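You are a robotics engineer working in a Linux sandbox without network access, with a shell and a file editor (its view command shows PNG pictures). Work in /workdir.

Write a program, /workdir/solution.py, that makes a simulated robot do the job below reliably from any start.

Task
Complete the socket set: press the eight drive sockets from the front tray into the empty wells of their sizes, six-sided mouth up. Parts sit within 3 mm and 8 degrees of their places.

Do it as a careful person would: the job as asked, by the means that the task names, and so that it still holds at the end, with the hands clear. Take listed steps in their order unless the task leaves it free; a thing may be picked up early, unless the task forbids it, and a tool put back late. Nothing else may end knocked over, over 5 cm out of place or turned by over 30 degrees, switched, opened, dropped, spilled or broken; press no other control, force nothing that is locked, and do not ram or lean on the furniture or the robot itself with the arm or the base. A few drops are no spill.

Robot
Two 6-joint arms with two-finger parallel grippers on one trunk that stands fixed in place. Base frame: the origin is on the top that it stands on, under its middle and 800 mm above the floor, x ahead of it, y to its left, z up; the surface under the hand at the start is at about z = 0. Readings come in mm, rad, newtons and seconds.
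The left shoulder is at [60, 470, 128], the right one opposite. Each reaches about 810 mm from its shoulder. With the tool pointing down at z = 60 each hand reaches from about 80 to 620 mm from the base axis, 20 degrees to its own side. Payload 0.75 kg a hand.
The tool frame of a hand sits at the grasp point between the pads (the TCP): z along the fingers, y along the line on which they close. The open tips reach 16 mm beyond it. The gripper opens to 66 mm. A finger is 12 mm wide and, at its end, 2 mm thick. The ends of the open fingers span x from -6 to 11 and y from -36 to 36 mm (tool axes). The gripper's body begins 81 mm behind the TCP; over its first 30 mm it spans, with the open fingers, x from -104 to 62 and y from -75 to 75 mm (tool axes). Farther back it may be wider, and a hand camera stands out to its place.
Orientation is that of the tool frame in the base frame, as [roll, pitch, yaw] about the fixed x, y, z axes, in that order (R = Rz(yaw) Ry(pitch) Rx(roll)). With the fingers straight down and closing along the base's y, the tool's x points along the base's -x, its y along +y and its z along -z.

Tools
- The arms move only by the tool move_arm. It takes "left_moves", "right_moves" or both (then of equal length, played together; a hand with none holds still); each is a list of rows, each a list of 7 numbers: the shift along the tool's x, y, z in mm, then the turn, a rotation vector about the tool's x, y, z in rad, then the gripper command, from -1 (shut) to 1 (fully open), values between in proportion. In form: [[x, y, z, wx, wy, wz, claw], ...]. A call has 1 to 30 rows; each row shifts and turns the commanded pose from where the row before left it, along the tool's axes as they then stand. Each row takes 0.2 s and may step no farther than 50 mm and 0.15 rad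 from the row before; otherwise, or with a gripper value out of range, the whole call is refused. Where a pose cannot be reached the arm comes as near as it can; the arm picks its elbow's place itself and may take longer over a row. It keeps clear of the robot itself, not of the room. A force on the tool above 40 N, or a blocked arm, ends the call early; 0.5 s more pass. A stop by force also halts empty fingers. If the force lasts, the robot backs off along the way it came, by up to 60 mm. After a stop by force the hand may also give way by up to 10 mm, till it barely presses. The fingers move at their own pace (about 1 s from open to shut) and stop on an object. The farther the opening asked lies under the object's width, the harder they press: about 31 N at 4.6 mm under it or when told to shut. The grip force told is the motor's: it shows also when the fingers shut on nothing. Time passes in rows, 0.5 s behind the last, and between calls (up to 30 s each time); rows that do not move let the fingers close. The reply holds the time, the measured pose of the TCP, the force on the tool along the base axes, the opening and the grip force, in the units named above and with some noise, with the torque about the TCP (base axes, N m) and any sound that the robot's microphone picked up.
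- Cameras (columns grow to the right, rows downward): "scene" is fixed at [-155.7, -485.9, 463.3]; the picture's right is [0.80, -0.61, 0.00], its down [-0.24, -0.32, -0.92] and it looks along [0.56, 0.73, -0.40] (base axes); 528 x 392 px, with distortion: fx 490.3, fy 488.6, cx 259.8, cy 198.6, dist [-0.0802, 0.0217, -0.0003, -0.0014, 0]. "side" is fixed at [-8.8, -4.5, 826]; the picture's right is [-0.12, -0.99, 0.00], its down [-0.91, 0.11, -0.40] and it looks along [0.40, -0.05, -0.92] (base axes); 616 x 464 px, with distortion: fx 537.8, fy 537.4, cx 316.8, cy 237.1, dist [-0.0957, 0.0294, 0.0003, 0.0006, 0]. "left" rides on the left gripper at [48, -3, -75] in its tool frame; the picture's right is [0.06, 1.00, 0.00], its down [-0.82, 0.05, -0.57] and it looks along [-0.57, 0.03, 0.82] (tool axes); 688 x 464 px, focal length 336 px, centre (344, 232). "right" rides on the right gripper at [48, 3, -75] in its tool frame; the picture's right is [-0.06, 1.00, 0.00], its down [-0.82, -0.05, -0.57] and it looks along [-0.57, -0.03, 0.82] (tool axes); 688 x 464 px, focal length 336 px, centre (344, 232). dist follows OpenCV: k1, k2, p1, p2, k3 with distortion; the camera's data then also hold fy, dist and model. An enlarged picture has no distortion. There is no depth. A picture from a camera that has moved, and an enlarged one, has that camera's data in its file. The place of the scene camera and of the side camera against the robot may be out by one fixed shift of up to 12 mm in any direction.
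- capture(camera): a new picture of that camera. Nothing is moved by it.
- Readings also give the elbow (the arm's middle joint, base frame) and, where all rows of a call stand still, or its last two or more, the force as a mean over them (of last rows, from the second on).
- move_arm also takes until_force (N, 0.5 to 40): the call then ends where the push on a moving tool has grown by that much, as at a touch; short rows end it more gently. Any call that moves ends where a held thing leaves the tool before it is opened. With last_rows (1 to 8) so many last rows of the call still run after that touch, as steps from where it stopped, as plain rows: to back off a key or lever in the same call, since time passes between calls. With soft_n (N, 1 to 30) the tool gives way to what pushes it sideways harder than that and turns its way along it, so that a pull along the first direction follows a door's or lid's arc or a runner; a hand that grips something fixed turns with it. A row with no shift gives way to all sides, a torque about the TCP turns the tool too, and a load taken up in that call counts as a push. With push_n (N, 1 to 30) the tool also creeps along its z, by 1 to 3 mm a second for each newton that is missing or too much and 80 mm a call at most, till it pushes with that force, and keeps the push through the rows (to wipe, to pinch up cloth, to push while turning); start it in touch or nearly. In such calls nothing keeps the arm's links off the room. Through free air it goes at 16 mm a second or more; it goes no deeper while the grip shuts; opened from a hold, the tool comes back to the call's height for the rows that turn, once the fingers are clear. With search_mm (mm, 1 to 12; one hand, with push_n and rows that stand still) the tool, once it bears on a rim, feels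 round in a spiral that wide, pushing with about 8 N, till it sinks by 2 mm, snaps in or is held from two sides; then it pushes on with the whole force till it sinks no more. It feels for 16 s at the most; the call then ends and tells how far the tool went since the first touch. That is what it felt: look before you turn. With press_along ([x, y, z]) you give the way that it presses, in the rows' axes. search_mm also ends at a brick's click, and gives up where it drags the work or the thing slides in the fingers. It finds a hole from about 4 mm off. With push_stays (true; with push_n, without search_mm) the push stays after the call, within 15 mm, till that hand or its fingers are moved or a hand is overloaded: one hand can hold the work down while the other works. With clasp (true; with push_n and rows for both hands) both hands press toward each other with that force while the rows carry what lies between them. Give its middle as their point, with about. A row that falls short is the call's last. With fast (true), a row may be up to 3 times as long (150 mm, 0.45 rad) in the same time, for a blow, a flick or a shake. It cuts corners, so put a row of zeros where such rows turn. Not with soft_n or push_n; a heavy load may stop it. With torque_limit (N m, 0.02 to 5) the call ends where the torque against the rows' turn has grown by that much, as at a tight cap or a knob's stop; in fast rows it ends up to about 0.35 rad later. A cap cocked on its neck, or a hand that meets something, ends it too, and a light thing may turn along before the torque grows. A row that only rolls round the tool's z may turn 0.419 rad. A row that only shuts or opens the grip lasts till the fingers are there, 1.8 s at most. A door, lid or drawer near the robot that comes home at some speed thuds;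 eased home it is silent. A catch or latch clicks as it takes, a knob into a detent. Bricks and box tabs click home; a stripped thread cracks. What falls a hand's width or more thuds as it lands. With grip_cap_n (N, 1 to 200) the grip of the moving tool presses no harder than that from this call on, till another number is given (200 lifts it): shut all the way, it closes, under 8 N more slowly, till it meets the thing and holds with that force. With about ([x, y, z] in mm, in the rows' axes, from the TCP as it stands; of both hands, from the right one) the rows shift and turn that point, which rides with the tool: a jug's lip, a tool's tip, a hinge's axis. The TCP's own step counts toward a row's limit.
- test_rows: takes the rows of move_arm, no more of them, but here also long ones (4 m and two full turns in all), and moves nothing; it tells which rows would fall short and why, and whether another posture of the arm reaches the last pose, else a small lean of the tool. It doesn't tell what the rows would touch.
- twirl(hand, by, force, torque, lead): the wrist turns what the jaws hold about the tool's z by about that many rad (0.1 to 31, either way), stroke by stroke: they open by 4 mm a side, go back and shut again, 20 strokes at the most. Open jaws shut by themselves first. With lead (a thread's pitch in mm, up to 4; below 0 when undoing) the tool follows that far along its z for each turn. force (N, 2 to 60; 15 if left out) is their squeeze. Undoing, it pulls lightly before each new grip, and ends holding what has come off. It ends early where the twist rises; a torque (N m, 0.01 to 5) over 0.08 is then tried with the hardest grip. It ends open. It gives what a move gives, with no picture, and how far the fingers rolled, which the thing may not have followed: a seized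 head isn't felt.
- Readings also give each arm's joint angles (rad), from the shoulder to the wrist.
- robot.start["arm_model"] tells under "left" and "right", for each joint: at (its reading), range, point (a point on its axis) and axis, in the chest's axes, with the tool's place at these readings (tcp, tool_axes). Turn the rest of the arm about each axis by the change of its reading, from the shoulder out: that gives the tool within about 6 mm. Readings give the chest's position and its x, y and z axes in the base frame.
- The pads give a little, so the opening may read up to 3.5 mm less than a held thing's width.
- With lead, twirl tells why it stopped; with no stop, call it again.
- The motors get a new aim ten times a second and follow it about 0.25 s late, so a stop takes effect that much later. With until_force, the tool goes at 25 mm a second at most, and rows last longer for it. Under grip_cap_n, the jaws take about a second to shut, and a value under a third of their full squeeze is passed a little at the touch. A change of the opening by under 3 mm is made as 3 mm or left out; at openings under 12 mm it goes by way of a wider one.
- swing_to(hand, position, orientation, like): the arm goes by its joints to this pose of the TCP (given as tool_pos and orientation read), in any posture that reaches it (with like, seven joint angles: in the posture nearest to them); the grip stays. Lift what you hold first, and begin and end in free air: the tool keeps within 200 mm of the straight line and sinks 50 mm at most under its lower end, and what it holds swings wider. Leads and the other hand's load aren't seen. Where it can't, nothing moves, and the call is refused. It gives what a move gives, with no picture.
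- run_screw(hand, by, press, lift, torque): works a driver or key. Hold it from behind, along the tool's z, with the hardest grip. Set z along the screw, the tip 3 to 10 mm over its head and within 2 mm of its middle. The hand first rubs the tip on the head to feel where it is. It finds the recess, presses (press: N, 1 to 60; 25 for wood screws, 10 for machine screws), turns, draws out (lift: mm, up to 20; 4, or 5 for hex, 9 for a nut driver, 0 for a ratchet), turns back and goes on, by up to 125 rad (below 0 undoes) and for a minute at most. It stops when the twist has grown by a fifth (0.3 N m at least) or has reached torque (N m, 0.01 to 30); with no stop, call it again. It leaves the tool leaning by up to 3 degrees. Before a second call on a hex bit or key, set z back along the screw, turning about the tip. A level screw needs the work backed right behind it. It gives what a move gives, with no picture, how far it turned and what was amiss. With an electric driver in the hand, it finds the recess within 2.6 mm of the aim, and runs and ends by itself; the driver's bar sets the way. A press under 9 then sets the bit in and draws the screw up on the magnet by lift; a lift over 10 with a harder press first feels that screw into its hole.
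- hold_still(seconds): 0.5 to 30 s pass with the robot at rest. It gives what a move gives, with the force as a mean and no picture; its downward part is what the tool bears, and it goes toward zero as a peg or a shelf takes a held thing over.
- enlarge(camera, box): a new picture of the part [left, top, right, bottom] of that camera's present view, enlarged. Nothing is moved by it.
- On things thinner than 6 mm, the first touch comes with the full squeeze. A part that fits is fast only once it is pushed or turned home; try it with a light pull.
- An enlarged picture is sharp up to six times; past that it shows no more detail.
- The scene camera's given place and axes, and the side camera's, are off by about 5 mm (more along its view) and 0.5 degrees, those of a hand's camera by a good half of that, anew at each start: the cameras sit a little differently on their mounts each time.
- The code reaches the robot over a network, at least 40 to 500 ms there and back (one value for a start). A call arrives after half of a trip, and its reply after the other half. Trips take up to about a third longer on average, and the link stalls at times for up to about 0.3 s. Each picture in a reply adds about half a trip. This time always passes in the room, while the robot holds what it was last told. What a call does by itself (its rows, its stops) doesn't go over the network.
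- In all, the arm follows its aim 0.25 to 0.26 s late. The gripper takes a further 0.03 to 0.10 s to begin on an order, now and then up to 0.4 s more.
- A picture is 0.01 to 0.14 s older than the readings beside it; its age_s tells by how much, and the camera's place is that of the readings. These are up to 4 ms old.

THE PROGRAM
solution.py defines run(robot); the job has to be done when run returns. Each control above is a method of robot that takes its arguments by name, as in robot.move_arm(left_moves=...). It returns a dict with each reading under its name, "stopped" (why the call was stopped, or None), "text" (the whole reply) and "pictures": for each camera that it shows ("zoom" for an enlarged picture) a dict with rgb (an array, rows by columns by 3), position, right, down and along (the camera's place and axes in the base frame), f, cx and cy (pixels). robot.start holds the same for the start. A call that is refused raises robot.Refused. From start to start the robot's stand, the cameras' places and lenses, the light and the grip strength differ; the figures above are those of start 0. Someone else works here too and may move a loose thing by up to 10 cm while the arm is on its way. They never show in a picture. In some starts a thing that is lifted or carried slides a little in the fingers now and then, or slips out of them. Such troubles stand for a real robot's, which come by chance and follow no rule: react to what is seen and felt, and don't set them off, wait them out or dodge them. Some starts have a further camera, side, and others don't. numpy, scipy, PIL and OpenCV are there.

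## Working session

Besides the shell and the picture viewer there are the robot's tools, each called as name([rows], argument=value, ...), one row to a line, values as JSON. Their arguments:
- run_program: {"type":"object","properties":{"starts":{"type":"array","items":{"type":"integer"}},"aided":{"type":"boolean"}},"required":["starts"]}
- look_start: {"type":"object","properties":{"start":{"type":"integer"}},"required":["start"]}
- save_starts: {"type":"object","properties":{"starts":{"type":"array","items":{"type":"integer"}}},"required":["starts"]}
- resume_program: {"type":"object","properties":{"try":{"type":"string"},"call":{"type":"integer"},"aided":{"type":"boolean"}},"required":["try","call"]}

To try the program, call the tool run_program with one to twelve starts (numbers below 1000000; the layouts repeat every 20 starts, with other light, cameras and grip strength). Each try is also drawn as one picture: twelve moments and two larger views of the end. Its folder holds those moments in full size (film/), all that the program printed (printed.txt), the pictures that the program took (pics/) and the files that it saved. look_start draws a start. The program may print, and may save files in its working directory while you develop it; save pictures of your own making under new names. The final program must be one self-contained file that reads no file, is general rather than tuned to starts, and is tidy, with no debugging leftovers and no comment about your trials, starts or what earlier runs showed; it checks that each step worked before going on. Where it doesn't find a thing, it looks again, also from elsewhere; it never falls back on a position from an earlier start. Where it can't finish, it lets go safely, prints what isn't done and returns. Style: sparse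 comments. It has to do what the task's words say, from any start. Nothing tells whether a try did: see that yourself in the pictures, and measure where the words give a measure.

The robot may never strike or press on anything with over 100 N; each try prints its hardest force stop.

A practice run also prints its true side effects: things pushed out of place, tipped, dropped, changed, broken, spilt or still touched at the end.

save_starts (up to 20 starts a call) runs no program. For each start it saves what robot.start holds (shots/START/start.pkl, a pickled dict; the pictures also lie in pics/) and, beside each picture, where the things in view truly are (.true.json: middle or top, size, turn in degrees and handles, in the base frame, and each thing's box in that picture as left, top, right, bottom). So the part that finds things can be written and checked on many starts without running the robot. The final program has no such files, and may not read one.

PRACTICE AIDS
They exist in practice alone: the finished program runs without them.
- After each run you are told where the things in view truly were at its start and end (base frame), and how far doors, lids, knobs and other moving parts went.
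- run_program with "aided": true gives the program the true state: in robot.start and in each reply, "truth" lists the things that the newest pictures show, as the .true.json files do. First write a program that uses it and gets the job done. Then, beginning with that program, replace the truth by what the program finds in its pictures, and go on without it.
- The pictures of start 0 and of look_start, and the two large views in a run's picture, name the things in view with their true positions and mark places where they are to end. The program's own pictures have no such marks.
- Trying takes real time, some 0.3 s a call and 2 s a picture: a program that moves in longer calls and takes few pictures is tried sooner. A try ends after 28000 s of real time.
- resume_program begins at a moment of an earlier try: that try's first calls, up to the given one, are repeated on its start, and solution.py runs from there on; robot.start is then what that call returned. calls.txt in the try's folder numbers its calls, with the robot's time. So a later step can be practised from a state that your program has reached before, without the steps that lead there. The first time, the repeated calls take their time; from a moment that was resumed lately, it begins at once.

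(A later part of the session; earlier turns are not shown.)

```bash
cd /workdir && cat src/c_arm.py src/d_map.py
```

```text
# ---------------------------------------------------------------- arms

# Spread of an arm's errors: joint zeros, gains, bends and sag; foot shift and tilt; camera shift and turn.
ERROR_SPREAD = np.concatenate([[0.04] * 6, [0.01] * 6, [0.006] * 6, [0.02] * 6,
                               [2.0, 2.0, 5.0], [0.004] * 3, [4.0] * 3, [0.005] * 3])
MID_ANGLES = np.array([0.7, 0.4, 1.3, 0.0, 1.4, 0.7])
STRETCH = 0.96                                                  # share of the full reach that is used
SLACK = np.array([0.008, 0.016, 0.012, 0.004, 0.003, 0.006])    # usual width of the joints' friction bands
STEERING = [1, 3, 4]                                            # shoulder and wrist
WRIST_STIFFNESS = np.array([1.2e4, 3.5e4])                      # N mm / rad


class Arm:
    """Poses given to an arm are true poses of its fingers, in the map's frame."""

    def __init__(self, robot, side):
        start = robot.start
        self.robot, self.side, self.sign = robot, side, 1 if side == 'left' else -1
        self.chain = Chain(start['arm_model'][side], np.array(start['chest position']))
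        view = View(start['pictures'][side])
        self.lens = self.chain.tool.T @ (view.C - self.chain.tcp)
        self.lens_axes = self.chain.tool.T @ view.R
        self.optics = (view.f, view.c, view.gray.shape)
        self.true_lens = None
        self.errors = np.zeros(len(ERROR_SPREAD))
        self.fix = np.zeros(6)
        self.grip, self.parked = 1.0, False
        self.drag, self.rub = {-1: 0.008, 1: 0.008}, 1.5
        self.read(start)
        self.resync()

    def read(self, reply):
        side = self.side
        R = Rotation.from_euler('xyz', reply[side + '_orientation']).as_matrix()
        q = np.array(reply[side + '_joint angles'])[self.chain.keep]
        self.q = self.chain.inverse(np.array(reply[side + '_tool_pos']), R, q, hold=200.0)
        self.width, self.squeeze = reply[side + '_grip_width'], reply[side + '_finger_force']
        self.force = np.array(reply[side + '_wrist_force'])
        self.reply = reply

    def resync(self):
        self.aim = self.q.copy()

    def camera(self, q, slopes=False):
        """True camera pose at the joint readings q, and its slopes against the arm's errors."""
        e = self.errors
        p, R, points, axes = self.chain.forward(q)
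        weights = [((points[1] + points[2]) / 2, 1.0, 2), ((points[2] + points[4]) / 2, 0.8, 4), ((points[4] + p) / 2, 0.8, 6)]
        load = sum(m * (np.cross(c - points, -UP) * axes).sum(1) * (np.arange(6) < n) for c, m, n in weights) / 500
        terms = np.array([np.ones(6), np.sin(q - MID_ANGLES), 2 * (1 - np.cos(q - MID_ANGLES)), load])
        p, R, points, axes = self.chain.forward(q + (terms * e[:24].reshape(4, 6)).sum(0))
        foot, B = self.chain.points[0], turn(e[27:30])
        C = p + R @ (self.lens + e[30:33])
        pose = foot + B @ (C - foot) + e[24:27], B @ R @ turn(e[33:36]) @ self.lens_axes
        if not slopes:
            return pose
        joint = np.vstack([np.cross(axes, C - points).T, axes.T])
        eye, zero = np.eye(3), np.zeros((3, 3))
        rest = np.block([[eye, np.cross(eye, C - foot).T, R, zero], [zero, eye, zero, R]])
        return (*pose, np.hstack([joint * t for t in terms] + [rest]))

    def mount(self):
        """The camera's place and axes in the frame of the fingers."""
        place = self.lens + self.errors[30:33] if self.true_lens is None else self.true_lens
        return place, turn(self.errors[33:36]) @ self.lens_axes

    def hand_under(self, C, Rc):
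        place, axes = self.mount()
        return C - Rc @ axes.T @ place, Rc @ axes.T

    def pose(self, q=None):
        C, Rc = self.camera(self.q if q is None else q)
        return self.hand_under(C + self.fix[:3], turn(self.fix[3:]) @ Rc)

    def angles(self, p, R, q=None):
        q = self.q if q is None else q
        for _ in range(3):
            (p1, R1), (p0, R0, _, _) = self.pose(q), self.chain.forward(q)
            q = self.chain.inverse(p + R @ R1.T @ (p0 - p1), R @ R1.T @ R0, q)
        return q

    def heading(self, p):
        d = p - self.chain.points[1]
        return np.arctan2(d[1], d[0])

    def stance(self, target, point, swing=0.0):
        """A pose that has a point of the hand at target: fingers down, leaning outwards only as reach demands."""
        yaw = self.heading(target)
        for lean in np.arange(0, 0.9, 0.03):
            R = attitude(yaw, lean) @ turn([0, 0, swing])
            if self.chain.stretch(target - R @ point, R) < STRETCH:
                break
        return target - R @ point, R

    def play(self, aims, rest=0, **options):
        """Sends joint aims, one to a row."""
        rows = []
        p0, R0 = self.chain.forward(self.aim)[:2]
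        for q in aims:
            p1, R1 = self.chain.forward(q)[:2]
            w = turn_of(R0.T @ R1)
            n = int(max(norm(p1 - p0) / 48, norm(w) / 0.145)) + 1
            for k in range(n):
                shift = (R0 @ turn(w * k / n)).T @ (p1 - p0) / n
                rows.append([*map(float, shift), *map(float, w / n), self.grip])
            p0, R0 = p1, R1
        rows += [[0.0] * 6 + [self.grip]] * rest
        for k in range(0, len(rows), 30):
            self.read(self.robot.move_arm(**{self.side + '_moves': rows[k:k + 30]}, **options))
            if self.reply['stopped']:
                self.resync()
                raise Trouble('a move was stopped: ' + self.reply['stopped'])
        if len(aims):
            self.aim = np.array(aims[-1])

    def travel(self, *poses, speed=30.0):
        """Straight lines through the poses, easing in and out of each."""
        aims, q = [], self.q
        lead = self.aim - self.q
        p0, R0 = self.pose()
        for p1, R1 in poses:
            w = turn_of(R1 @ R0.T)
            n = int(1.4 * max(norm(p1 - p0) / speed, norm(w) / 0.14)) + 2
            for k in range(1, n + 1):
                t = (1 - np.cos(np.pi * k / n)) / 2
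                before, q = q, self.angles(p0 + t * (p1 - p0), turn(w * t) @ R0, q)
                lead = np.clip(lead + np.sign(q - before) * np.minimum(0.5 * SLACK, 3 * np.abs(q - before)), -0.35 * SLACK, 0.35 * SLACK)
                aims.append(q + lead)
            p0, R0 = p1, R1
        self.play(aims, rest=1)

    def place_of(self, point):
        p, R = self.pose()
        return p + R @ point

    def slopes(self, point, q):
        """How a point of the hand moves with each joint."""
        p, R, points, axes = self.chain.forward(q)
        return np.cross(axes, p + R @ point - points).T

    def steered(self, point, goal, q):
        """The angles q, with shoulder and wrist alone changed so that a point of the hand is at goal."""
        q = q.copy()
        for _ in range(3):
            p, R = self.pose(q)
            q[STEERING] += np.linalg.solve(self.slopes(point, q)[:, STEERING], goal - p - R @ point)
        return q

    def above(self, point, goal, R, height):
        """The pose from which slide brings point down to goal, with the hand then at R."""
        return self.pose(self.steered(point, goal + height * UP, self.angles(goal - R @ point, R)))

    def push(self, dq, rows=2):
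        """Moves the joints' aims on by dq."""
        self.play([self.aim + dq * k / rows for k in range(1, rows + 1)], rest=1)

    def wrist_shift(self, point, shift, force=np.zeros(3)):
        """The turn of the wrist that shifts a point of the hand sideways and then bears on with a force."""
        J, dq = self.slopes(point, self.q)[:2, 3:5], np.zeros(6)
        dq[3:5] = np.linalg.solve(J, shift[:2]) + J.T @ force[:2] / WRIST_STIFFNESS
        return dq

    def slide(self, point, goal, step, feel=None, steer=0.6):
        """Leads a point of the hand up or down the vertical through goal. Tells whether it arrived.

        The joints stick and slip, so the shoulder alone gives the height and the light wrist steers.
        With feel (N) it ends where the hand is borne up by that much more than friction accounts for."""
        p = self.place_of(point)
        way = np.sign(goal[2] - p[2])
        sense = np.sign(way * self.slopes(point, self.q)[2, 1])
        for _ in range(40):
            left = (goal[2] - p[2]) * way
            if left < step / 3:
                return True
            if feel and self.force[2] > self.rub + feel:
                return False
            dq = self.steered(point, p + way * min(step, left) * UP, self.q) - self.q
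            dq[1] += sense * max(self.drag[sense] - 0.005 - (self.aim - self.q)[1] * sense, 0)
            self.push(dq + self.wrist_shift(point, steer * (goal - p)))
            before, p = p, self.place_of(point)
            if not feel and (p - before)[2] * way > 0.5:
                self.drag[sense] += 0.5 * ((self.aim - self.q)[1] * sense - self.drag[sense])
            if not feel and way < 0:
                self.rub = max(self.force[2], 0.9 * self.rub + 0.1 * self.force[2])
            TRACE('      z %.1f off %s rub %.1f' % (p[2], (p - goal)[:2].round(1), self.rub), self.force, (1e3 * (self.aim - self.q)).round())
        return False

    def stir(self, point, radius, force):
        """Leads a point of the hand round a growing spiral and back, against friction of up to that force."""
        aims = []
        for k in range(1, 30):
            way = np.array([np.cos(0.6 * k), np.sin(0.6 * k), 0]) * min(0.25 + k / 33, k / 2, (29 - k) / 4)
            aims.append(self.aim + self.wrist_shift(point, radius * way, force * way))
        self.play(aims, rest=1)

    def reaches(self, p, R):
        q = self.angles(p, R)
        inside = (q > self.chain.range[:, 0] + 0.1).all() and (q < self.chain.range[:, 1] - 0.1).all()
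        return inside and self.chain.stretch(p, R) < STRETCH and norm(self.pose(q)[0] - p) < 1

    def fingers(self, width, **options):
        self.grip = float(np.clip(2 * width / OPEN - 1, -1, 1))
        self.play([], rest=1, **options)

    def picture(self, around=None, zoom=2.0):
        """A picture with the camera pose that the error model expects; enlarged round a map point if given."""
        if around is None:
            view = View(self.robot.capture(camera=self.side)['pictures'][self.side])
        else:
            f, c, (h, w) = self.optics
            C, Rc = self.camera(self.q)
            d = (around - C) @ Rc
            half = np.array([w, h]) / zoom / 2
            middle = np.clip(d[:2] / d[2] * f + c, half, np.array([w, h]) - half)
            box = [int(round(x)) for x in (*(middle - half), *(middle + half))]
            view = View(self.robot.enlarge(camera=self.side, box=box)['pictures']['zoom'])
        R = view.R @ self.lens_axes.T
        view.arm, view.q = self, self.chain.inverse(view.C - R @ self.lens, R, self.q)
        view.C, view.R = self.camera(view.q)
        return view


# ---------------------------------------------------------------- the map

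VIEW_SPREAD = np.array([0.25] * 3 + [0.002] * 3)    # what the error model leaves unexplained in a camera pose


class Mark:
    """A level socket rim: middle p and mid-line radius; its height is expected at level, give or take spread."""

    def __init__(self, p, mid, level=TOP - 1, spread=2.5):
        self.p, self.mid, self.level, self.spread = np.array(p, float), mid, level, spread
        self.seen = []
        self.present = True

    def shows_in(self, view):
        return any(v is view for v, _ in self.seen)

    @property
    def outer(self):
        return self.mid + float(np.median([rim.wall for _, rim in self.seen])) / 2


def rim_misfit(C, R, rays, middles, p, mid, f):
    """Misfits of rays to level circles, in units of their noise, with slopes for the camera and the circle."""
    d, dm = (np.einsum('...ij,...j->...i', R, r) for r in (rays, middles))
    t = (p[..., 2] - C[..., 2]) / d[:, 2]
    spoke = unit(d[:, :2] / -d[:, 2:] - dm[..., :2] / -dm[..., 2:])
    m = np.column_stack([spoke, -(spoke * d[:, :2]).sum(1) / d[:, 2]])
    noise = t * np.hypot(0.25 / f, 0.0003) * np.linalg.norm(m, axis=1)
    r = (((C + d * t[:, None] - p)[:, :2] * spoke).sum(1) - mid) / noise
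    m = m / noise[:, None] + np.outer(r / (t * d[:, 2]), UP)
    return r, np.column_stack([m, np.cross(d * t[:, None], m), -m, -1 / noise])


class Map:
    def __init__(self, arms):
        self.arms, self.views, self.marks = arms, [], []

    def add(self, view, pairs):
        if view not in self.views:
            self.views.append(view)
        for mark, rim in pairs:
            mark.seen.append((view, rim))
            if mark not in self.marks:
                self.marks.append(mark)

    def adjust(self, rounds=3):
        """Gauss-Newton over the arms' errors, the camera poses and the marks."""
        views, marks, ne = self.views, self.marks, len(ERROR_SPREAD)
        index = {view: i for i, view in enumerate(views)}
        sights = [(index[view], j, rim.middle, rim.rays[::2]) for j, mark in enumerate(marks) for view, rim in mark.seen]
        if not sights:
            return
        rays = np.vstack([s[3] for s in sights])
        vi, mi, middles = (np.concatenate([[s[k]] * len(s[3]) for s in sights]) for k in range(3))
        v0 = ne * len(self.arms)
        m0 = v0 + 6 * len(views)
        size = m0 + 4 * len(marks)
        columns = np.hstack([v0 + 6 * vi[:, None] + np.arange(6), m0 + 4 * mi[:, None] + np.arange(4)])
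        for k in range(rounds):
            r, J = rim_misfit(np.array([v.C for v in views])[vi], np.array([v.R for v in views])[vi], rays, middles,
                              np.array([m.p for m in marks])[mi], np.array([m.mid for m in marks])[mi],
                              np.array([v.f for v in views])[vi])
            soft = 1.5 * 3.0 ** max(rounds - 3 - k, 0)
            w = 1 / np.sqrt(1 + (r / soft) ** 2)
            J = sparse.csr_matrix(((J * w[:, None]).ravel(), columns.ravel(), np.arange(len(r) + 1) * 10), (len(r), size))
            H, g = (J.T @ J).toarray(), J.T @ (w * r)

            def tie(cols, slopes, misfit):
                H[np.ix_(cols, cols)] += slopes.T @ slopes
                g[cols] += slopes.T @ misfit

            for a, arm in enumerate(self.arms):
                tie(a * ne + np.arange(ne), np.diag(1 / ERROR_SPREAD), arm.errors / ERROR_SPREAD)
                if arm.true_lens is not None:
                    tie(a * ne + np.arange(30, 33), np.eye(3), arm.lens + arm.errors[30:33] - arm.true_lens)
            for i, view in enumerate(views):
                C, R, slopes = view.arm.camera(view.q, slopes=True)
                cols = np.r_[self.arms.index(view.arm) * ne + np.arange(ne), v0 + 6 * i + np.arange(6)]
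                tie(cols, np.hstack([-slopes, np.eye(6)]) / VIEW_SPREAD[:, None],
                    np.r_[view.C - C, turn_of(view.R @ R.T)] / VIEW_SPREAD)
            for j, mark in enumerate(marks):
                tie(m0 + 4 * j + np.arange(4), np.diag([0.01, 0.01, 1 / mark.spread, 0.01]),
                    np.array([0, 0, (mark.p[2] - mark.level) / mark.spread, 0]))
            step = -cho_solve(cho_factor(H), g)
            for arm, d in zip(self.arms, step[:v0].reshape(-1, ne)):
                arm.errors += d
            for view, d in zip(views, step[v0:m0].reshape(-1, 6)):
                view.C, view.R = view.C + d[:3], turn(d[3:]) @ view.R
            for mark, d in zip(marks, step[m0:].reshape(-1, 4)):
                mark.p, mark.mid = mark.p + d[:3], mark.mid + d[3]
        last = views[-1]
        C, R = last.arm.camera(last.q)
        last.arm.fix = np.r_[last.C - C, turn_of(last.R @ R.T)]

    def weed(self):
        """Drops double marks, and the sightings that do not fit. Tells whether there were any of those."""
        dropped = False
        for mark in self.marks:
            misfit = [np.median(np.abs(rim_misfit(v.C, v.R, rim.rays, rim.middle, mark.p, mark.mid, v.f)[0])) for v, rim in mark.seen]
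            if misfit and max(misfit) > 1.6:
                del mark.seen[int(np.argmax(misfit))]
                dropped = True
        kept = []
        for mark in sorted(self.marks, key=lambda m: -len(m.seen)):
            if mark.seen and not any(mark.present and m.present and norm(m.p - mark.p) < m.mid for m in kept):
                kept.append(mark)
        self.marks = kept
        return dropped

    def explore(self, view, doubt):
        """Takes in a picture whose pose may be out by about doubt: finds its rims and ties them to known marks."""
        rims = find_rims(view, TOP - 1)
        known = [m for m in self.marks if m.present]
        fresh = [Mark(rim.centre, rim.mid) for rim in rims]
        self.add(view, zip(fresh, rims))
        self.adjust(4)
        for new, old in match_marks(fresh, known, doubt):
            old.seen += new.seen
            self.marks.remove(new)
        self.adjust(6)
        while self.weed():
            self.adjust(2)

    def retrace(self, view):
        """Looks for the known marks that a picture should show. Returns how far off each was found."""
        misses = []
        for mark in self.marks:
            uv = view.project(mark.p)
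            inside = (uv > -5).all() and (uv < np.array(view.gray.shape[::-1]) + 5).all()
            if mark.present and inside and norm(mark.p - view.C) < 300 and not mark.shows_in(view):
                rim = trace_rim(view, mark.p, mark.outer, reach=1.8)
                if (rim and rim.cover > 0.5 and rim.both > 0.3 and rim.oval < 0.04 and rim.bright > 90
                        and abs(rim.mid - mark.mid) < 0.25 + 0.02 * mark.mid and norm(rim.centre - mark.p) < 2.5):
                    self.add(view, [(mark, rim)])
                    misses.append(norm(rim.centre - mark.p))
        return misses

    def track(self, view):
        """Takes in a picture whose pose is nearly known. Returns the marks that it shows."""
        for _ in range(2):
            misses = self.retrace(view)
            if not misses:
                break
            self.adjust(4 if max(misses) > 0.8 else 2)
        if self.weed():
            self.adjust(2)
        return [m for m in self.marks if m.shows_in(view)]


def match_marks(fresh, known, doubt):
    """Pairs of marks that are the same rim, under the likeliest small shift, turn and scaling."""
    if not fresh or not known:
        return []
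    a, b = (np.array([m.p[0] + 1j * m.p[1] for m in marks]) for marks in (fresh, known))
    ra, rb = (np.array([m.mid for m in marks]) for marks in (fresh, known))
    alike = np.abs(ra[:, None] - rb) < 0.35 + 0.004 * doubt * rb + 0.02 * rb
    best = (-np.inf, [])
    seeds = [(i, b[j] - a[i]) for i, j in zip(*np.nonzero(alike & (np.abs(a[:, None] - b) < 3 * doubt)))]
    for i, shift in seeds + [(0, 0j)]:
        moved, twist = a + shift, 0j
        for _ in range(3):
            gap = np.abs(moved[:, None] - b)
            near = np.where(alike, gap, 99.0).argmin(1)
            hit = np.where(alike, gap, 99.0).min(1) < 4.5
            if hit.any():
                x, y = a[hit] - a[hit].mean(), b[near[hit]] - a[hit]
                shift = y.mean()
                twist = (np.conj(x) * (y - shift)).sum() / ((np.abs(x) ** 2).sum() + (250 / doubt) ** 2)
                moved = a + shift + twist * (a - a[hit].mean())
        clash = ~hit & (gap < ra[:, None] + rb).any(1)
        score = 3 * (1 - (np.abs(moved - b[near])[hit] / 6) ** 2).sum() - 2 * clash.sum() - abs(shift / doubt) ** 2
        if score > best[0]:
            best = (score, [(fresh[k], known[near[k]]) for k in np.nonzero(hit)[0]])
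    return best[1]
```

```bash
cd /workdir && cat src/e_case.py src/f_hold.py
```

```text
# ---------------------------------------------------------------- the case

def best_line(points, direction):
    """The line near that direction through most of the points: (point, direction, members)."""
    best = np.zeros(len(points), bool)
    for i, p in enumerate(points):
        for q in points[:i]:
            if norm(q - p) > 60 and abs(unit(q - p) @ direction) > 0.9:
                d = unit(q - p)
                near = np.abs((points - p) @ [-d[1], d[0]]) < 3.5
                if near.sum() > best.sum():
                    best = near
    if best.sum() < 5:
        return None
    middle = points[best].mean(0)
    d = np.linalg.svd(points[best] - middle)[2][0]
    return middle, d * np.sign(d @ direction), best


class Case:
    """The seated sockets stand in three rows round the tray: left, back and right."""

    def __init__(self, marks):
        marks = [m for m in marks if len(m.seen) >= 2 and abs(m.p[2] - TOP) < 3]
        P = np.array([m.p[:2] for m in marks]).reshape(-1, 2)
        one = best_line(P, np.array([1.0, 0.0]))
        other = one and best_line(P[np.abs(P[:, 1] - one[0][1]) > 150], one[1])
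        if not other:
            raise Trouble('the side rows of the case were not found')
        self.ahead = unit(one[1] + other[1])
        self.left = np.array([-self.ahead[1], self.ahead[0]])
        self.sides = sorted([one[0] @ self.left, other[0] @ self.left])
        local = self.local(P)
        between = (local[:, 1] > self.sides[0] + 20) & (local[:, 1] < self.sides[1] - 20)
        rows = P[between & (local[:, 0] > np.median(local[~between, 0]) + 60)]
        back = best_line(rows, self.left)
        if not back:
            raise Trouble('the back row of the case was not found')
        self.back = back[0] @ self.ahead
        self.seated = sorted((m for m in marks if abs(self.inset(m.p)) < 9), key=lambda m: self.bearing(m.p))
        self.front = min(self.local(m.p)[0] for m in self.seated)

    def local(self, p):
        return np.asarray(p)[..., :2] @ np.column_stack([self.ahead, self.left])

    def place(self, x, y, z):
        return at_level(x * self.ahead + y * self.left, z)

    def inset(self, p):
        """How far a point lies inside the three rows."""
        x, y = self.local(p)
        return min(self.back - x, y - self.sides[0], self.sides[1] - y)

    def outward(self, p):
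        """The way across the row that is nearest to a point, out of the case."""
        x, y = self.local(p)
        nearest = np.argmin([self.back - x, y - self.sides[0], self.sides[1] - y])
        return at_level((self.ahead, -self.left, self.left)[nearest], 0)

    def bearing(self, p):
        x, y = self.local(p)
        return np.arctan2(y - np.mean(self.sides), x - self.back + 200)

    def gaps(self):
        """Places in the rows that are wide enough for a well: (middle, width, the two neighbours)."""
        found = []
        for a, b in zip(self.seated, self.seated[1:]):
            d = b.p - a.p
            width = norm(d) - a.outer - b.outer
            if 13 < width < 45:
                found.append((at_level(a.p + unit(d) * (a.outer + width / 2), DECK), width, (a, b)))
        return found



SPOKES = np.array([[np.cos(a), np.sin(a), 0] for a in np.arange(72) * np.pi / 36])


def lifted(view, P, z):
    """Where the lines of sight to the points pass the level z."""
    return (P + (view.C - P) * ((z - P[..., 2:]) / (view.C[2] - P[..., 2:])))[..., :2]


def find_circle(views, guess, span, radii, sign, visible, scale=4.0):
    """The best level circle near guess that is brighter outside (sign 1) or inside (-1): score, middle, radius."""
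    half = span + radii.max() + 2
    lo, steps = guess[:2] - half, np.arange(-span, span + 0.1, 0.5)
    middles = grid(steps, steps) + guess[:2]
    ij = np.rint((middles[:, None, None] + radii[:, None, None] * SPOKES[:, :2] - lo) * scale).astype(int)
    i, j = ij[..., 0], ij[..., 1]
    score, count = 0, 20
    for view in views:
        flat = cv2.GaussianBlur(np.log(view.flatten(guess[2], lo, lo + 2 * half, scale) + 8), (0, 0), 1.6)
        gx, gy = (g[i, j] for g in np.gradient(flat, 1 / scale))
        ok = visible(view, np.dstack([*(lo[:, None, None] + np.indices(flat.shape) / scale), np.full(flat.shape, guess[2])]))[i, j]
        edge = sign * (gx * SPOKES[:, 0] + gy * SPOKES[:, 1]) - np.abs(gx * SPOKES[:, 1] - gy * SPOKES[:, 0])
        score, count = score + (ok * np.tanh(np.maximum(edge, 0) / 0.3)).sum(-1), count + ok.sum(-1)
    score = score / count
    i, k = np.unravel_index(score.argmax(), score.shape)
    return score.max(), at_level(middles[i], guess[2]), radii[k]


def refine_circle(views, c, r, sign, visible, spread):
    """Middle and radius to a fraction of a pixel; the level may change by about spread."""
    off, level, pull = np.arange(-1.5, 1.5, 0.05), c[2], (0.3 / spread) ** 2
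    for window in (1.0, 0.7, 0.5):
        A, b = [], []
        for view in views:
            profile = view.sample(c + SPOKES[:, None] * (r + off)[:, None])
            i, height = peaks(sign * gaussian_filter1d(profile, 5, axis=1, order=1) / 0.05, np.abs(off) < window)
            d = c + r * SPOKES - view.C
            ok = (height > 2) & visible(view, view.C + d)
            A.append(np.column_stack([SPOKES[:, :2], -(d * SPOKES).sum(1) / d[:, 2], np.ones(len(d))])[ok])
            b.append((off[0] + 0.05 * i)[ok])
        A, b, x = np.vstack(A), np.concatenate(b), np.zeros(4)
        for _ in range(8):
            w = 1 / (1 + ((b - A @ x) / 0.25) ** 2) ** 2
            x = np.linalg.solve(A.T @ (A * w[:, None]) + np.diag([0.01, 0.01, pull, 0.01]),
                                A.T @ (w * b) + [0, 0, pull * (level - c[2]), 0])
        c, r = c + x[:3], r + x[3]
    return c, r


class Well:
    """An empty well, measured by the edges of its mouth and floor and kept relative to its two neighbours."""

    def __init__(self, views, gap, seated):
        middle, width, self.neighbours = gap
        posts = [m for m in seated if norm(m.p - middle) < 60]

        def in_sight(view, P):
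            return np.all([np.linalg.norm(lifted(view, P, z) - m.p[:2], axis=-1) > m.outer + 1.3
                           for m in posts for z in (DECK + 1, DECK + 6, TOP)], axis=0)

        def through_mouth(view, P):
            return in_sight(view, P) & (np.linalg.norm(lifted(view, P, DECK) - mouth[:2], axis=-1) < wide - 1)

        self.mouth_score, mouth, wide = find_circle(views, middle, 5, np.arange(-4, 2, 0.4) + width / 2, 1, in_sight)
        mouth, wide = refine_circle(views, mouth, wide, 1, in_sight, 0.01)
        self.floor_score, floor, radius = max(
            (find_circle(views, at_level(mouth, z), 1.5, np.arange(wide - 4.8, wide - 1.5, 0.3), -1, through_mouth)
             for z in np.arange(-30, -23, 1.5) + TOP), key=lambda found: found[0])
        floor, self.radius = refine_circle(views, floor, radius, -1, through_mouth, 2.0)
        self.depth = TOP - floor[2] + 0.8
        self.offset = floor - np.mean([m.p for m in self.neighbours], axis=0)
        self.filled, self.tries = False, 0
        self.score = min(self.mouth_score + 0.1, self.floor_score) * (norm((floor - mouth)[:2]) < 2)

    def at(self, z):
        return at_level(np.mean([m.p for m in self.neighbours], axis=0) + self.offset, z)


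# ---------------------------------------------------------------- loose sockets

class Socket:
    """A socket that is to be fitted: top is the middle of its rim, and normal points out of its mouth."""

    def __init__(self, mark):
        self.mark, self.top, self.normal = mark, mark.p, UP
        self.radius, self.length = mark.outer - 0.2, mark.p[2] - FLOOR
        self.bore, self.well = self.radius - 1.2, None

    def __str__(self):
        return 'the socket of %.0f x %.0f mm' % (2 * self.radius, self.length)


class Hold:
    """Where a socket sits in the frame of the fingers: the middle of its rim, and its axis towards the foot."""

    def __init__(self, arm, socket, top, axis):
        self.arm, self.socket, self.top, self.axis = arm, socket, top, axis

    @property
    def foot(self):
        return self.top + self.socket.length * self.axis

    def tilt(self):
        return np.arccos(-(self.arm.pose()[1] @ self.axis)[2])

    def picture(self):
        arm = self.arm
        return arm.picture(arm.place_of(self.top), 4.0 if self.socket.radius < 11 else 3.0).posed(*arm.mount())

    def calibrate(self):
        """Measures the hold while the socket still stands where it was."""
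        socket, view, (p, R) = self.socket, self.picture(), self.arm.pose()
        normal = R.T @ socket.normal
        guess = (R.T @ (socket.top - p)) * [1, 0, 1]
        a, b = plane_axes(normal)
        centres = guess + grid(np.arange(-4, 4.1, 0.4), np.arange(-2, 2.1, 0.4)) @ [a, b]
        best = centres[rim_scores(view, socket.radius, centres, normal, 0.5).argmax()]
        rim = trace_rim(view, best, socket.radius, normal, 0.9, n=96)
        TRACE('   calibrate', guess, best, rim and (rim.centre, rim.outer, socket.radius, rim.cover, rim.oval))
        if not rim or abs(rim.outer - socket.radius) > 0.7 or rim.oval > 0.05:
            return False
        self.top, self.axis, socket.radius = rim.centre, unit(-normal * [1, 0, 1]), rim.outer
        slopes = image_slopes(view, view.f / 600)
        socket.bore = max(rim.outer - np.arange(0.7, 2.0, 0.05), key=lambda r: circle_scores(view, slopes, r, self.top, normal))
        return True

    def measure(self):
        """The socket may have slid along its axis, or have swung about the middle of the grip."""
        view, found, socket = self.picture(), [], self.socket
        slopes = image_slopes(view, view.f / 600)
        depth = (TIP - self.top[2]) / self.axis[2] / 2
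        for swing in np.arange(-30, 31) * 0.02:
            axis = turn([0, swing, 0]) @ self.axis
            tops = self.top + depth * self.axis + np.arange(-depth - 9, depth + 2, 0.15)[:, None] * axis
            scores = sum(circle_scores(view, slopes, r, tops, axis) for r in (socket.radius, socket.bore)) / 2
            found.append((scores.max() * (0.93 if swing else 1), tops[scores.argmax()], axis))
        score, top, axis = max(found, key=lambda f: f[0])
        TRACE('   held', top, np.degrees(axis[0]).round(1), 'score %.2f unswung %.2f' % (score, found[30][0]), self.arm.width)
        if score > 0.4:
            self.top, self.axis = top, axis
        return score > 0.4

    def upright(self, yaw):
        """The attitude with that yaw in which the socket is vertical."""
        return attitude(yaw) @ turn_onto(self.axis, UP)
```

```bash
cd /workdir && cat src/g_job.py; cat dev/hook.py dev/full.py dev/mk.sh dev/tr.sh
```

```text
# ---------------------------------------------------------------- the job

COUNT = 8
CLEAR = 90.0        # level at which the TCP passes over everything, also with a socket in the fingers
TILT = 0.09         # a socket that leans a little slips off the edge of a well's mouth into it


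class Job:
    def __init__(self, robot):
        self.robot = robot
        self.arms = [Arm(robot, 'left'), Arm(robot, 'right')]
        self.map = Map(self.arms)
        self.case, self.hold = None, None
        self.wells, self.sockets = [], []

    def rise(self, arm):
        p, R = arm.pose()
        return at_level(p, max(p[2], CLEAR)), R

    def park(self, arm):
        arm.travel(self.rise(arm), (np.array([290.0, 340.0 * arm.sign, 220.0]), attitude()))
        arm.parked = True

    def engage(self, arm):
        """Only one arm is over the case at a time."""
        for other in self.arms:
            if other is not arm and not other.parked:
                self.park(other)
        arm.parked = False

    # ------------------------------------------------------------ looking

    def survey(self):
        spots = [(260, 50, 170), (240, 110, 150), (230, 210, 150), (320, 210, 150), (410, 210, 150), (480, 170, 140),
                 (420, 70, 130), (330, 50, 140)]
        for arm in self.arms:
            self.engage(arm)
            views = []
            for k, (x, y, z) in enumerate(spots):
                arm.travel((np.array([x, y * arm.sign, z], float), attitude()))
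                views.append(arm.picture())
                self.map.explore(views[-1], doubt=(14, 8, 6)[k] if k < 3 else 4)
            arm.true_lens = camera_on_fingers(views, arm.lens, arm.lens_axes)
            TRACE('lens', arm.true_lens, arm.lens)
        for view in self.map.views:
            self.map.retrace(view)
        self.map.adjust(2)
        while self.map.weed():
            self.map.adjust(2)
        self.case = Case(self.map.marks)
        for mark in self.case.seated:
            mark.level, mark.spread = TOP, 0.05
        self.map.adjust(4)
        TRACE('case', len(self.case.seated), self.case.ahead, self.case.sides, self.case.back, self.case.front)

    def find_wells(self):
        gaps = self.case.gaps()
        for arm in self.arms[::-1]:
            self.engage(arm)
            mine = [g for g in gaps if min(self.arms, key=lambda a: norm(g[0] - a.chain.points[1])) is arm]
            for gap in sorted(mine, key=lambda g: -abs(self.case.bearing(g[0]))):
                views = []
                for swing in (0.7, -0.7):
                    arm.travel(arm.stance(gap[0], np.array([15.0, 0, 70]), swing))
                    views.append(arm.picture(gap[0], 2.0))
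                    self.map.track(views[-1])
                well = Well(views, gap, self.case.seated)
                TRACE('well', well.at(0).round(2), 'scores %.2f %.2f' % (well.mouth_score, well.floor_score), 'd %.1f depth %.1f gap %.1f' % (2 * well.radius, well.depth, gap[1]))
                if well.score > 0.42:
                    self.wells.append(well)

    def scan_tray(self):
        """Finds anew the sockets that stand loose."""
        case = self.case
        for mark in self.map.marks:
            mark.present &= case.inset(mark.p) < 12
        views = []
        for arm in sorted(self.arms, key=lambda a: a.parked):
            self.engage(arm)
            arm.grip = 1.0
            for x, y, z in ((-10, 130, 110), (45, 90, 120), (-20, 30, 110), (45, 0, 120)):
                spot = case.place(case.front + x, np.mean(case.sides) + y * arm.sign, z)
                arm.travel(self.rise(arm), (spot, attitude()))
                views.append(arm.picture())
                self.map.explore(views[-1], doubt=3)
        for view in views:
            self.map.retrace(view)
        self.map.adjust(2)
        self.assign()

    def assign(self):
        """A socket goes by its width and its length: its rim ends level with the others."""
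        case, wells = self.case, [w for w in self.wells if not w.filled]
        self.sockets = [Socket(m) for m in self.map.marks if m.present and len(m.seen) >= 2 and case.inset(m.p) > 20
                        and case.local(m.p)[0] < case.back - 130 and FLOOR + 22 < m.p[2] < FLOOR + 33]
        cost = np.array([[(2 * w.radius + 1 - 2 * s.radius) ** 2 + 1.5 * min((w.depth - s.length) ** 2, 4) for w in wells]
                         for s in self.sockets]).reshape(len(self.sockets), len(wells))
        for i, j in zip(*linear_sum_assignment(np.minimum(cost, 20))):
            if cost[i, j] < 12:
                self.sockets[i].well = wells[j]
            TRACE('socket', self.sockets[i].top, '%.1f %.1f' % (2 * self.sockets[i].radius, self.sockets[i].length), len(self.sockets[i].mark.seen), wells[j].at(0), 'cost %.1f' % cost[i, j])

    # ------------------------------------------------------------ handling

    def plan(self, *places):
        """The arm that reaches all the places with the least lean, and that lean."""
        for lean in np.arange(0, 1.0, 0.03):
            for arm in sorted(self.arms, key=lambda a: norm(places[-1] - a.chain.points[1])):
                attitudes = [attitude(arm.heading(p), lean) for p in places]
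                if all(arm.chain.stretch(p - R @ [2, 0, 5], R) < STRETCH for p, R in zip(places, attitudes)):
                    return arm, lean
        return None, np.inf

    def pick(self, arm, socket, lean):
        self.engage(arm)
        mark, depth = socket.mark, 0.38 * socket.length
        R = attitude(arm.heading(socket.top), lean)
        axis = R.T @ -UP
        top = np.array([3.0, 0, TIP - depth / 2]) - axis * depth / 2
        arm.grip = 2 * (2 * socket.radius + 14) / OPEN - 1
        arm.travel(self.rise(arm), arm.above(top, socket.top, R, 36))
        if mark not in self.map.track(arm.picture()):
            raise Trouble('%s is not where it was' % socket)
        socket.top = mark.p
        arm.slide(top, socket.top + 8 * UP, 9)
        if not arm.slide(top, socket.top, 3, feel=4):
            raise Trouble('the fingers did not get down beside %s' % socket)
        arm.fingers(0)
        mark.present = False
        hold = Hold(arm, socket, top, axis)
        if abs(arm.width - 2 * socket.radius) > 3.5 or not (hold.calibrate() or hold.measure()):
            arm.fingers(2 * socket.radius + 14)
            raise Trouble('%s was not grasped well' % socket)
        self.hold = hold

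    def let_go(self):
        arm = self.hold.arm
        arm.fingers(max(2 * self.hold.socket.radius, arm.width) + 6)
        arm.play([], rest=2)
        self.hold = None

    def carry(self, goal, R):
        arm = self.hold.arm
        arm.travel(self.rise(arm), arm.above(self.hold.foot, goal, R, 64 - goal[2]))

    def insert(self):
        """Lowers the held socket into its well as far as the fingers can follow. Tells whether it went in."""
        hold = self.hold
        arm, well = hold.arm, hold.socket.well
        out, heading = self.case.outward(well.at(0)), arm.heading(well.at(0))
        along = heading + (np.arctan2(out[1], out[0]) - heading) % np.pi - np.pi / 2
        axis = None
        for attempt in range(6):
            if axis is None or norm(axis - hold.axis) > 0.06:
                axis = hold.axis
                attitudes = [turn(TILT * np.cross(out, UP)) @ hold.upright(yaw) for yaw in (along, heading)] + [hold.upright(heading)]
                R = next((R for R in attitudes if arm.reaches(well.at(DECK) - R @ hold.foot, R)), None)
                if R is None:
                    return False
                self.carry(well.at(DECK), R)
            aim = 0.6 * out + (attempt > 1) * 1.6 * turn([0, 0, 2.1 * attempt]) @ out
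            arm.slide(hold.foot, well.at(48) + aim, 5)
            if not hold.measure() or hold.top[2] > TIP - 3:
                return False
            shown = self.map.track(arm.picture())
            TRACE('   shown', len(shown), 'fix', arm.fix[:3], TRUTH(well.at(0)), arm.place_of((hold.top + hold.foot) / 2))
            arm.slide(hold.foot, well.at(TOP + 3) + aim, 4)
            arm.slide(hold.foot, well.at(DECK + 6) + aim, 3.5, feel=3)
            for k in range(4):
                arm.slide(hold.foot, well.at(DECK - 5.5) + aim, 1.5, feel=2 + 0.4 * k, steer=0.4)
                TRACE('    at', (arm.place_of(hold.foot) - well.at(0)).round(1), arm.force[2], arm.rub)
                if arm.place_of(hold.foot)[2] < DECK - 4 or k == 3:
                    break
                arm.stir(hold.foot, 1.5 + 0.5 * k, 0.8 + 0.2 * k)
            seen = hold.measure()
            foot = arm.place_of(hold.foot) - well.at(DECK)
            TRACE('  TRY', attempt, 'foot', foot.round(1), 'tip z %.1f' % arm.place_of(np.array([3, 0, TIP]))[2], 'tilt %.1f' % np.degrees(hold.tilt()), TRUTH(well.at(0)), 'call', len(self.robot.log))
            if seen and foot[2] < -3.3 and norm(foot[:2]) < 3.5 and hold.tilt() < 0.22:
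                return True
            arm.slide(hold.foot, well.at(58), 12, steer=0.3)
        return False

    def seat(self, arm, socket):
        """Presses a socket home with both fingertips on its rim, and checks it."""
        well = socket.well
        lean = np.arccos(-arm.pose()[1][2, 2])
        tips = np.array([4 + 5 * min(lean / 0.15, 1), 0, TIP])
        arm.slide(tips, at_level(arm.place_of(tips), TOP + 20), 24, steer=0)
        for force in (8, 20, 32):
            arm.fingers(2 * socket.radius - 5)
            arm.slide(tips, well.at(TOP + 4), 6, feel=5)
            arm.slide(tips, well.at(TOP - 5), 3, feel=force, steer=0.3)
            level = arm.place_of(tips)[2]
            arm.slide(tips, at_level(arm.place_of(tips), TOP + 22), 26, steer=0)
            view = arm.picture(well.at(TOP), 2.0)
            self.map.track(view)
            rim = trace_rim(view, well.at(TOP), socket.radius + 0.1, reach=2.2)
            TRACE('  SEAT level %.1f' % level, rim and (rim.centre - well.at(TOP), 'mid %.2f %.2f oval %.3f cover %.2f' % (rim.mid, socket.mark.mid, rim.oval, rim.cover)), TRUTH(well.at(0)))
            if rim and level < TOP + 1.5 and norm(rim.centre - well.at(TOP)) < 2 and abs(rim.outer - socket.radius) < 0.7:
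                well.filled = True
                return
        raise Trouble('%s did not go home' % socket)

    def free_spot(self):
        """A place on the tray's floor that is far from the loose sockets and near the middle."""
        case = self.case
        spots = [case.place(case.front + 60, np.mean(case.sides) + y, FLOOR) for y in np.arange(-140, 141, 5.0)]
        others = [s for s in self.sockets if s.mark.present]
        return max(spots, key=lambda p: min([norm((p - s.top)[:2]) - s.radius for s in others] + [35]) - 0.02 * norm(p - spots[28]))

    def put_down(self):
        """Stands the held socket in the tray."""
        hold, spot = self.hold, self.free_spot()
        arm = hold.arm
        self.carry(spot, hold.upright(arm.heading(spot)))
        hold.measure()
        arm.slide(hold.foot, spot + 12 * UP, 9)
        arm.slide(hold.foot, spot - 6 * UP, 2, feel=2.5)
        self.let_go()
        arm.fingers(arm.width + 8)
        arm.slide(hold.top, arm.place_of(hold.top) + 30 * UP, 30, steer=0)

    def fit(self, socket):
        arm, lean = self.plan(socket.top, socket.well.at(52))
        direct = lean < 0.45
        if not direct:
            arm, lean = self.plan(socket.top, self.free_spot() + 30 * UP)
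        TRACE('PICK', socket, arm.side, 'lean %.0f' % np.degrees(lean), socket.top, 'call', len(self.robot.log))
        self.pick(arm, socket, lean)
        if not (direct and self.insert()):
            self.put_down()
            raise Trouble('%s was put back for a new grasp' % socket)
        self.let_go()
        self.seat(arm, socket)

    def recover(self):
        if self.hold and self.hold.arm.width > self.hold.socket.radius:
            self.put_down()
        self.hold = None

    def work(self):
        self.survey()
        self.find_wells()
        KEEP(self, 'wells')
        self.fill()

    def fill(self):
        self.assign()
        if len(self.sockets) < COUNT:
            self.scan_tray()
        for _ in range(3 * COUNT):
            todo = [s for s in self.sockets if s.well and not s.well.filled and s.well.tries < 4]
            if not todo:
                break
            plans = {s: self.plan(s.top, s.well.at(52)) for s in todo}
            socket = min(todo, key=lambda s: (s.well.tries, plans[s][1] > 0.45, plans[s][0].parked))
            socket.well.tries += 1
            try:
                self.fit(socket)
            except Trouble as trouble:
                print(trouble)
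                TRACE('TROUBLE', trouble, 'call', len(self.robot.log))
                KEEP(self, 'trouble%d' % len(self.robot.log))
                self.recover()
                self.scan_tray()
        for arm in self.arms:
            self.park(arm)
        print('filled', sum(w.filled for w in self.wells), 'of', len(self.wells))




# ---- development harness
import pickle, time, traceback, os
np.set_printoptions(suppress=True, linewidth=200, precision=2)
class Rec:
    def __init__(s, robot):
        s._r, s.start, s.Refused, s.log = robot, robot.start, robot.Refused, []
    def __getattr__(s, name):
        f = getattr(s._r, name)
        def call(**kw):
            rep = f(**kw); s.log.append((name, kw, rep)); return rep
        return call
    def save(s):
        pickle.dump((s.start, s.log), open('log.pkl', 'wb'))
class _P(pickle.Pickler):
    def persistent_id(s, o):
        if isinstance(o, Rec): return 'robot'
        if isinstance(o, type) and globals().get(o.__name__) is o and o.__name__ != 'Rotation': return 'class:' + o.__name__
        if isinstance(o, np.ndarray) and o.ndim >= 2 and o.shape[0] > 300 and o.shape[1] > 300: return 'image'
def keep(job, name):
    _P(open(name + '.job', 'wb')).dump(job); TRACE('kept', name, 'at call', len(job.robot.log))
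def restore(robot, path):
    class U(pickle.Unpickler):
        def persistent_load(s, k):
            return robot if k == 'robot' else None if k == 'image' else globals()[k[6:]]
    return U(open(path, 'rb')).load()
def truth(robot, near):
    for n, k, rep in reversed(robot.log):
        if rep.get('truth'):
            ts = [t for t in rep['truth'] if 'socket' in t['name']]
            if not ts: return None
            t = min(ts, key=lambda t: norm(np.array(t['centre'])[:2] - near[:2]))
            return {k: v for k, v in t.items() if k not in ('box', 'name')}

VERBOSE = [True]
def TRACE(*a):
    if TRACEFILE: print(*a, file=TRACEFILE[0], flush=True)
    elif VERBOSE[0]: print(*a)
TRACEFILE = []

ROBOT = [None]
def TRUTH(p):
    t = truth(ROBOT[0], p) if ROBOT[0] else None
    return t and (t['centre'], t['tilt'], t['size'][0])
def KEEP(job, name): keep(job, name)
def run(robot):
    TRACEFILE.append(open('trace.txt', 'w'))
    robot = ROBOT[0] = Rec(robot)
    try:
        Job(robot).work()
    finally:
        robot.save()
cat src/*.py dev/hook.py "$@" > solution.py
# compact trace: sh dev/tr.sh RUN [all]
sed 's/np.float64//g; s/array//g; s/the socket of //; s/  */ /g' runs/$1/trace.txt | grep '^PICK\|TRY\|TROUBLE\|SEAT' | awk '/^PICK/{printf "\n%s %s %s %s L%s c%s:", $2,$3,$4,$6,$8,$NF; next} /TRY/{s=$0; sub(/.*foot /,"",s); sub(/tip z.*tilt/,"t",s); sub(/\(.*/,"",s); printf " %s", s; next} /SEAT/{printf " S%s", $3; next} {printf " !%s", substr($0,9,60)}'; echo
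```

```bash
cd /workdir && for s in 5 6 10 12; do echo == $s; grep '^well\|^socket' runs/025_start$s/trace.txt | sed 's/  */ /g' | head -20; done; cat dev/rp.py dev/w1.py
```

```text
== 5
well [ 266.07 -219.65 0. ] scores 0.65 0.58 d 12.0 depth 24.3 gap 18.7
well [ 360.25 -214.7 0. ] scores 0.22 0.19 d 22.8 depth 25.6 gap 24.3
well [ 453.25 -155.19 0. ] scores 0.55 0.77 d 16.7 depth 26.5 gap 25.0
well [450.9 -60.39 0. ] scores 0.54 0.66 d 21.6 depth 29.9 gap 31.5
well [221.92 217.46 0. ] scores 0.65 0.49 d 9.7 depth 24.5 gap 16.4
well [430.91 212.97 0. ] scores 0.55 0.73 d 14.5 depth 26.1 gap 25.3
well [454.77 170.03 0. ] scores 0.61 0.80 d 18.7 depth 26.6 gap 27.7
well [451.38 92.47 0. ] scores 0.49 0.71 d 24.7 depth 30.0 gap 33.3
well [449.77 26.21 0. ] scores 0.55 0.54 d 28.2 depth 29.5 gap 40.0
socket [271.78 62.43 33.03] 13.8 25.4 5 [ 265.68 -220.56 0. ] cost 2.6
socket [270.14 -23.46 34.95] 13.8 27.3 5 [431.26 213.22 0. ] cost 5.4
socket [254.21 105.47 37.94] 28.0 30.3 4 [449.77 26.21 0. ] cost 2.6
socket [252.49 19.67 38.02] 22.4 30.4 4 [451.06 -60.29 0. ] cost 0.5
socket [251.82 -66.32 37.78] 24.7 30.2 4 [451.25 93.12 0. ] cost 1.1
socket [ 261.82 -118.07 32.78] 11.3 25.2 4 [222.04 217.73 0. ] cost 1.1
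socket [272.58 148.2 34.83] 19.2 27.2 3 [454.55 170.67 0. ] cost 0.8
socket [ 251.16 -152.48 34.78] 17.7 27.2 3 [ 453.66 -155.11 0. ] cost 0.7
socket [252.69 19.41 37.89] 22.3 30.3 6 [451.29 -60.59 0. ] cost 0.4
socket [265.46 -30.54 34.83] 19.1 27.2 6 [454.88 170.46 0. ] cost 0.9
socket [272.03 62.15 32.83] 13.9 25.2 5 [ 265.76 -220.85 0. ] cost 2.2
== 6
well [ 323.65 -220.4 0. ] scores 0.66 0.54 d 12.3 depth 24.2 gap 18.6
well [ 417.84 -215.52 0. ] scores 0.23 0.23 d 23.0 depth 24.0 gap 24.4
well [ 512.21 -155.42 0. ] scores 0.54 0.78 d 16.7 depth 27.2 gap 24.9
well [510.2 -60.15 0. ] scores 0.52 0.64 d 21.8 depth 30.3 gap 31.4
well [281.04 218.83 0. ] scores 0.65 0.52 d 9.6 depth 24.9 gap 16.2
well [491.34 213.87 0. ] scores 0.57 0.77 d 14.6 depth 26.6 gap 25.3
well [515.24 170.55 0. ] scores 0.58 0.79 d 18.7 depth 27.0 gap 27.6
well [512.03 92.13 0. ] scores 0.54 0.54 d 24.9 depth 30.4 gap 33.1
well [510.11 25.27 0. ] scores 0.51 0.61 d 28.5 depth 30.2 gap 39.8
socket [311.02 -66.93 37.69] 24.7 30.1 6 [511.85 92.41 0. ] cost 1.6
socket [ 310.11 -153.21 34.56] 17.9 27.0 6 [ 513.26 -156.67 0. ] cost 0.1
socket [ 320.92 -118.77 32.63] 11.4 25.0 6 [281.94 218.38 0. ] cost 0.6
socket [313.95 105.55 37.67] 28.3 30.1 5 [510.11 25.27 0. ] cost 1.4
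socket [331.51 62.24 32.64] 13.9 25.0 5 [ 324.15 -221.87 0. ] cost 1.4
socket [329.57 -23.97 34.57] 13.8 27.0 5 [492.17 213.32 0. ] cost 3.5
socket [332.44 148.49 34.62] 19.4 27.0 4 [515.45 170.41 0. ] cost 0.1
socket [311.99 19.36 37.55] 22.4 30.0 4 [511.08 -61.55 0. ] cost 0.4
== 10
well [ 274.76 -268.92 0. ] scores 0.66 0.52 d 11.9 depth 23.9 gap 18.2
well [ 368.48 -263.93 0. ] scores 0.22 0.21 d 23.4 depth 25.1 gap 23.8
well [ 462.43 -204.21 0. ] scores 0.58 0.73 d 16.7 depth 26.2 gap 24.7
well [ 459.51 -109.77 0. ] scores 0.58 0.76 d 21.5 depth 29.1 gap 31.1
well [458.41 -23.47 0. ] scores 0.56 0.47 d 28.2 depth 29.3 gap 39.8
well [230.68 168.45 0. ] scores 0.63 0.51 d 9.8 depth 25.3 gap 16.1
well [439.43 164.14 0. ] scores 0.55 0.73 d 14.6 depth 26.3 gap 25.2
well [463.28 121.38 0. ] scores 0.60 0.76 d 18.7 depth 26.7 gap 27.3
well [459.98 43.84 0. ] scores 0.50 0.41 d 23.8 depth 27.7 gap 33.1
socket [281.21 99.23 34.91] 19.4 27.3 5 [463.29 121.53 0. ] cost 0.7
socket [262.89 56.47 37.84] 28.3 30.2 5 [458.46 -23.09 0. ] cost 2.0
socket [261.2 -29.47 37.78] 22.6 30.2 5 [ 459.7 -109.63 0. ] cost 1.6
socket [278.82 -72.65 34.76] 14.0 27.2 5 [440.04 164.12 0. ] cost 3.6
socket [280.49 13.38 32.84] 14.0 25.2 5 [ 274.29 -269.7 0. ] cost 3.9
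socket [ 259.78 -201.69 34.64] 18.0 27.0 3 [ 462.35 -204.36 0. ] cost 1.1
socket [ 270.44 -167.27 32.73] 11.7 25.1 3 [230.87 168.72 0. ] cost 1.0
socket [273.11 -50.07 32.55] 11.5 24.9 6 [231.41 168.25 0. ] cost 0.7
== 12
well [ 275.4 -219.74 0. ] scores 0.65 0.59 d 12.1 depth 23.5 gap 18.8
well [ 369.83 -214.31 0. ] scores 0.19 0.24 d 23.2 depth 26.9 gap 24.4
well [ 462.98 -154.4 0. ] scores 0.56 0.75 d 16.7 depth 26.6 gap 25.1
well [459.8 -60. 0. ] scores 0.53 0.52 d 21.5 depth 29.4 gap 31.6
well [230.3 217.5 0. ] scores 0.65 0.51 d 9.8 depth 24.4 gap 16.4
well [439.32 213.67 0. ] scores 0.56 0.72 d 14.5 depth 25.9 gap 25.3
well [462.97 170.92 0. ] scores 0.59 0.77 d 18.6 depth 26.3 gap 27.5
well [459.92 93.3 0. ] scores 0.49 0.70 d 24.7 depth 29.9 gap 33.2
well [458.36 27.18 0. ] scores 0.54 0.55 d 28.2 depth 29.3 gap 40.0
socket [261.33 19.84 37.88] 22.5 30.3 5 [459.84 -59.49 0. ] cost 1.2
socket [260.89 -66.22 37.86] 24.7 30.3 5 [459.79 94.01 0. ] cost 1.2
socket [280.53 62.72 33. ] 13.9 25.4 5 [439.54 213.91 0. ] cost 3.2
socket [262.83 105.76 37.9 ] 28.2 30.3 4 [458.36 27.18 0. ] cost 2.5
socket [279.09 -23.24 34.94] 13.8 27.3 4 [ 275.04 -220.22 0. ] cost 6.5
socket [ 270.97 -117.84 32.97] 11.3 25.4 4 [230.42 217.91 0. ] cost 1.6
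socket [ 260.43 -152.2 34.84] 17.7 27.2 4 [ 462.8 -154.14 0. ] cost 0.6
socket [281.15 148.55 34.72] 19.3 27.1 3 [462.84 171.47 0. ] cost 1.3
socket [273.56 -1.46 34.76] 13.7 27.2 6 [ 275.42 -219.55 0. ] cost 6.3
socket [ 260.91 -151.66 34.56] 17.7 27.0 4 [ 462.99 -153.71 0. ] cost 0.2
socket [273.81 -1.33 34.96] 13.7 27.4 6 [ 275.73 -219.25 0. ] cost 6.4
import pickle, glob, time, sys
import numpy as np
np.set_printoptions(suppress=True, linewidth=160, precision=2)
def load_src(g):
    for f in sorted(glob.glob('/workdir/src/*.py')):
        exec(compile(open(f).read(), f, 'exec'), g)
class Replay:
    class Refused(Exception): pass
        s.start, s.log = pickle.load(open(path + '/log.pkl', 'rb')); s.i = 0
    def __getattr__(s, name):
        def call(**kw):
            n, k, rep = s.log[s.i]; s.i += 1
            assert n == name, (n, name, s.i)
            return rep
        return call
def load_all(g, *files):
    load_src(g)
    for f in ('dev/hook.py',) + files: exec(compile(open('/workdir/' + f).read(), f, 'exec'), g)
def pics_of(path):
    s, log = pickle.load(open(path + '/log.pkl', 'rb'))
    return [list(r['pictures'].values())[0] for n, k, r in log if r.get('pictures')]
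import sys
from rp import *
g = globals(); load_all(g)
robot = Replay('runs/' + sys.argv[1])
job = Job(robot)
om = match_marks
def mm(fresh, known, doubt):
    r = om(fresh, known, doubt)
    print('view', len(job.map.views), 'fresh', len(fresh), 'known', len(known), 'matched', len(r), 'shift', np.mean([o.p - n.p for n, o in r], axis=0) if r else None)
    m = [n for n, o in r]
    print('    unmatched', [(tuple(np.round(f.p).astype(int).tolist()), round(float(2*f.outer), 1)) for f in fresh if f not in m])

    return r
g['match_marks'] = mm
job.survey()
for m in sorted(job.map.marks, key=lambda m: job.case.bearing(m.p)):
    print(m.p.round(1), '%.1f' % (2*m.outer), ''.join(v.arm.side[0] for v, _ in m.seen), m in job.case.seated)
```

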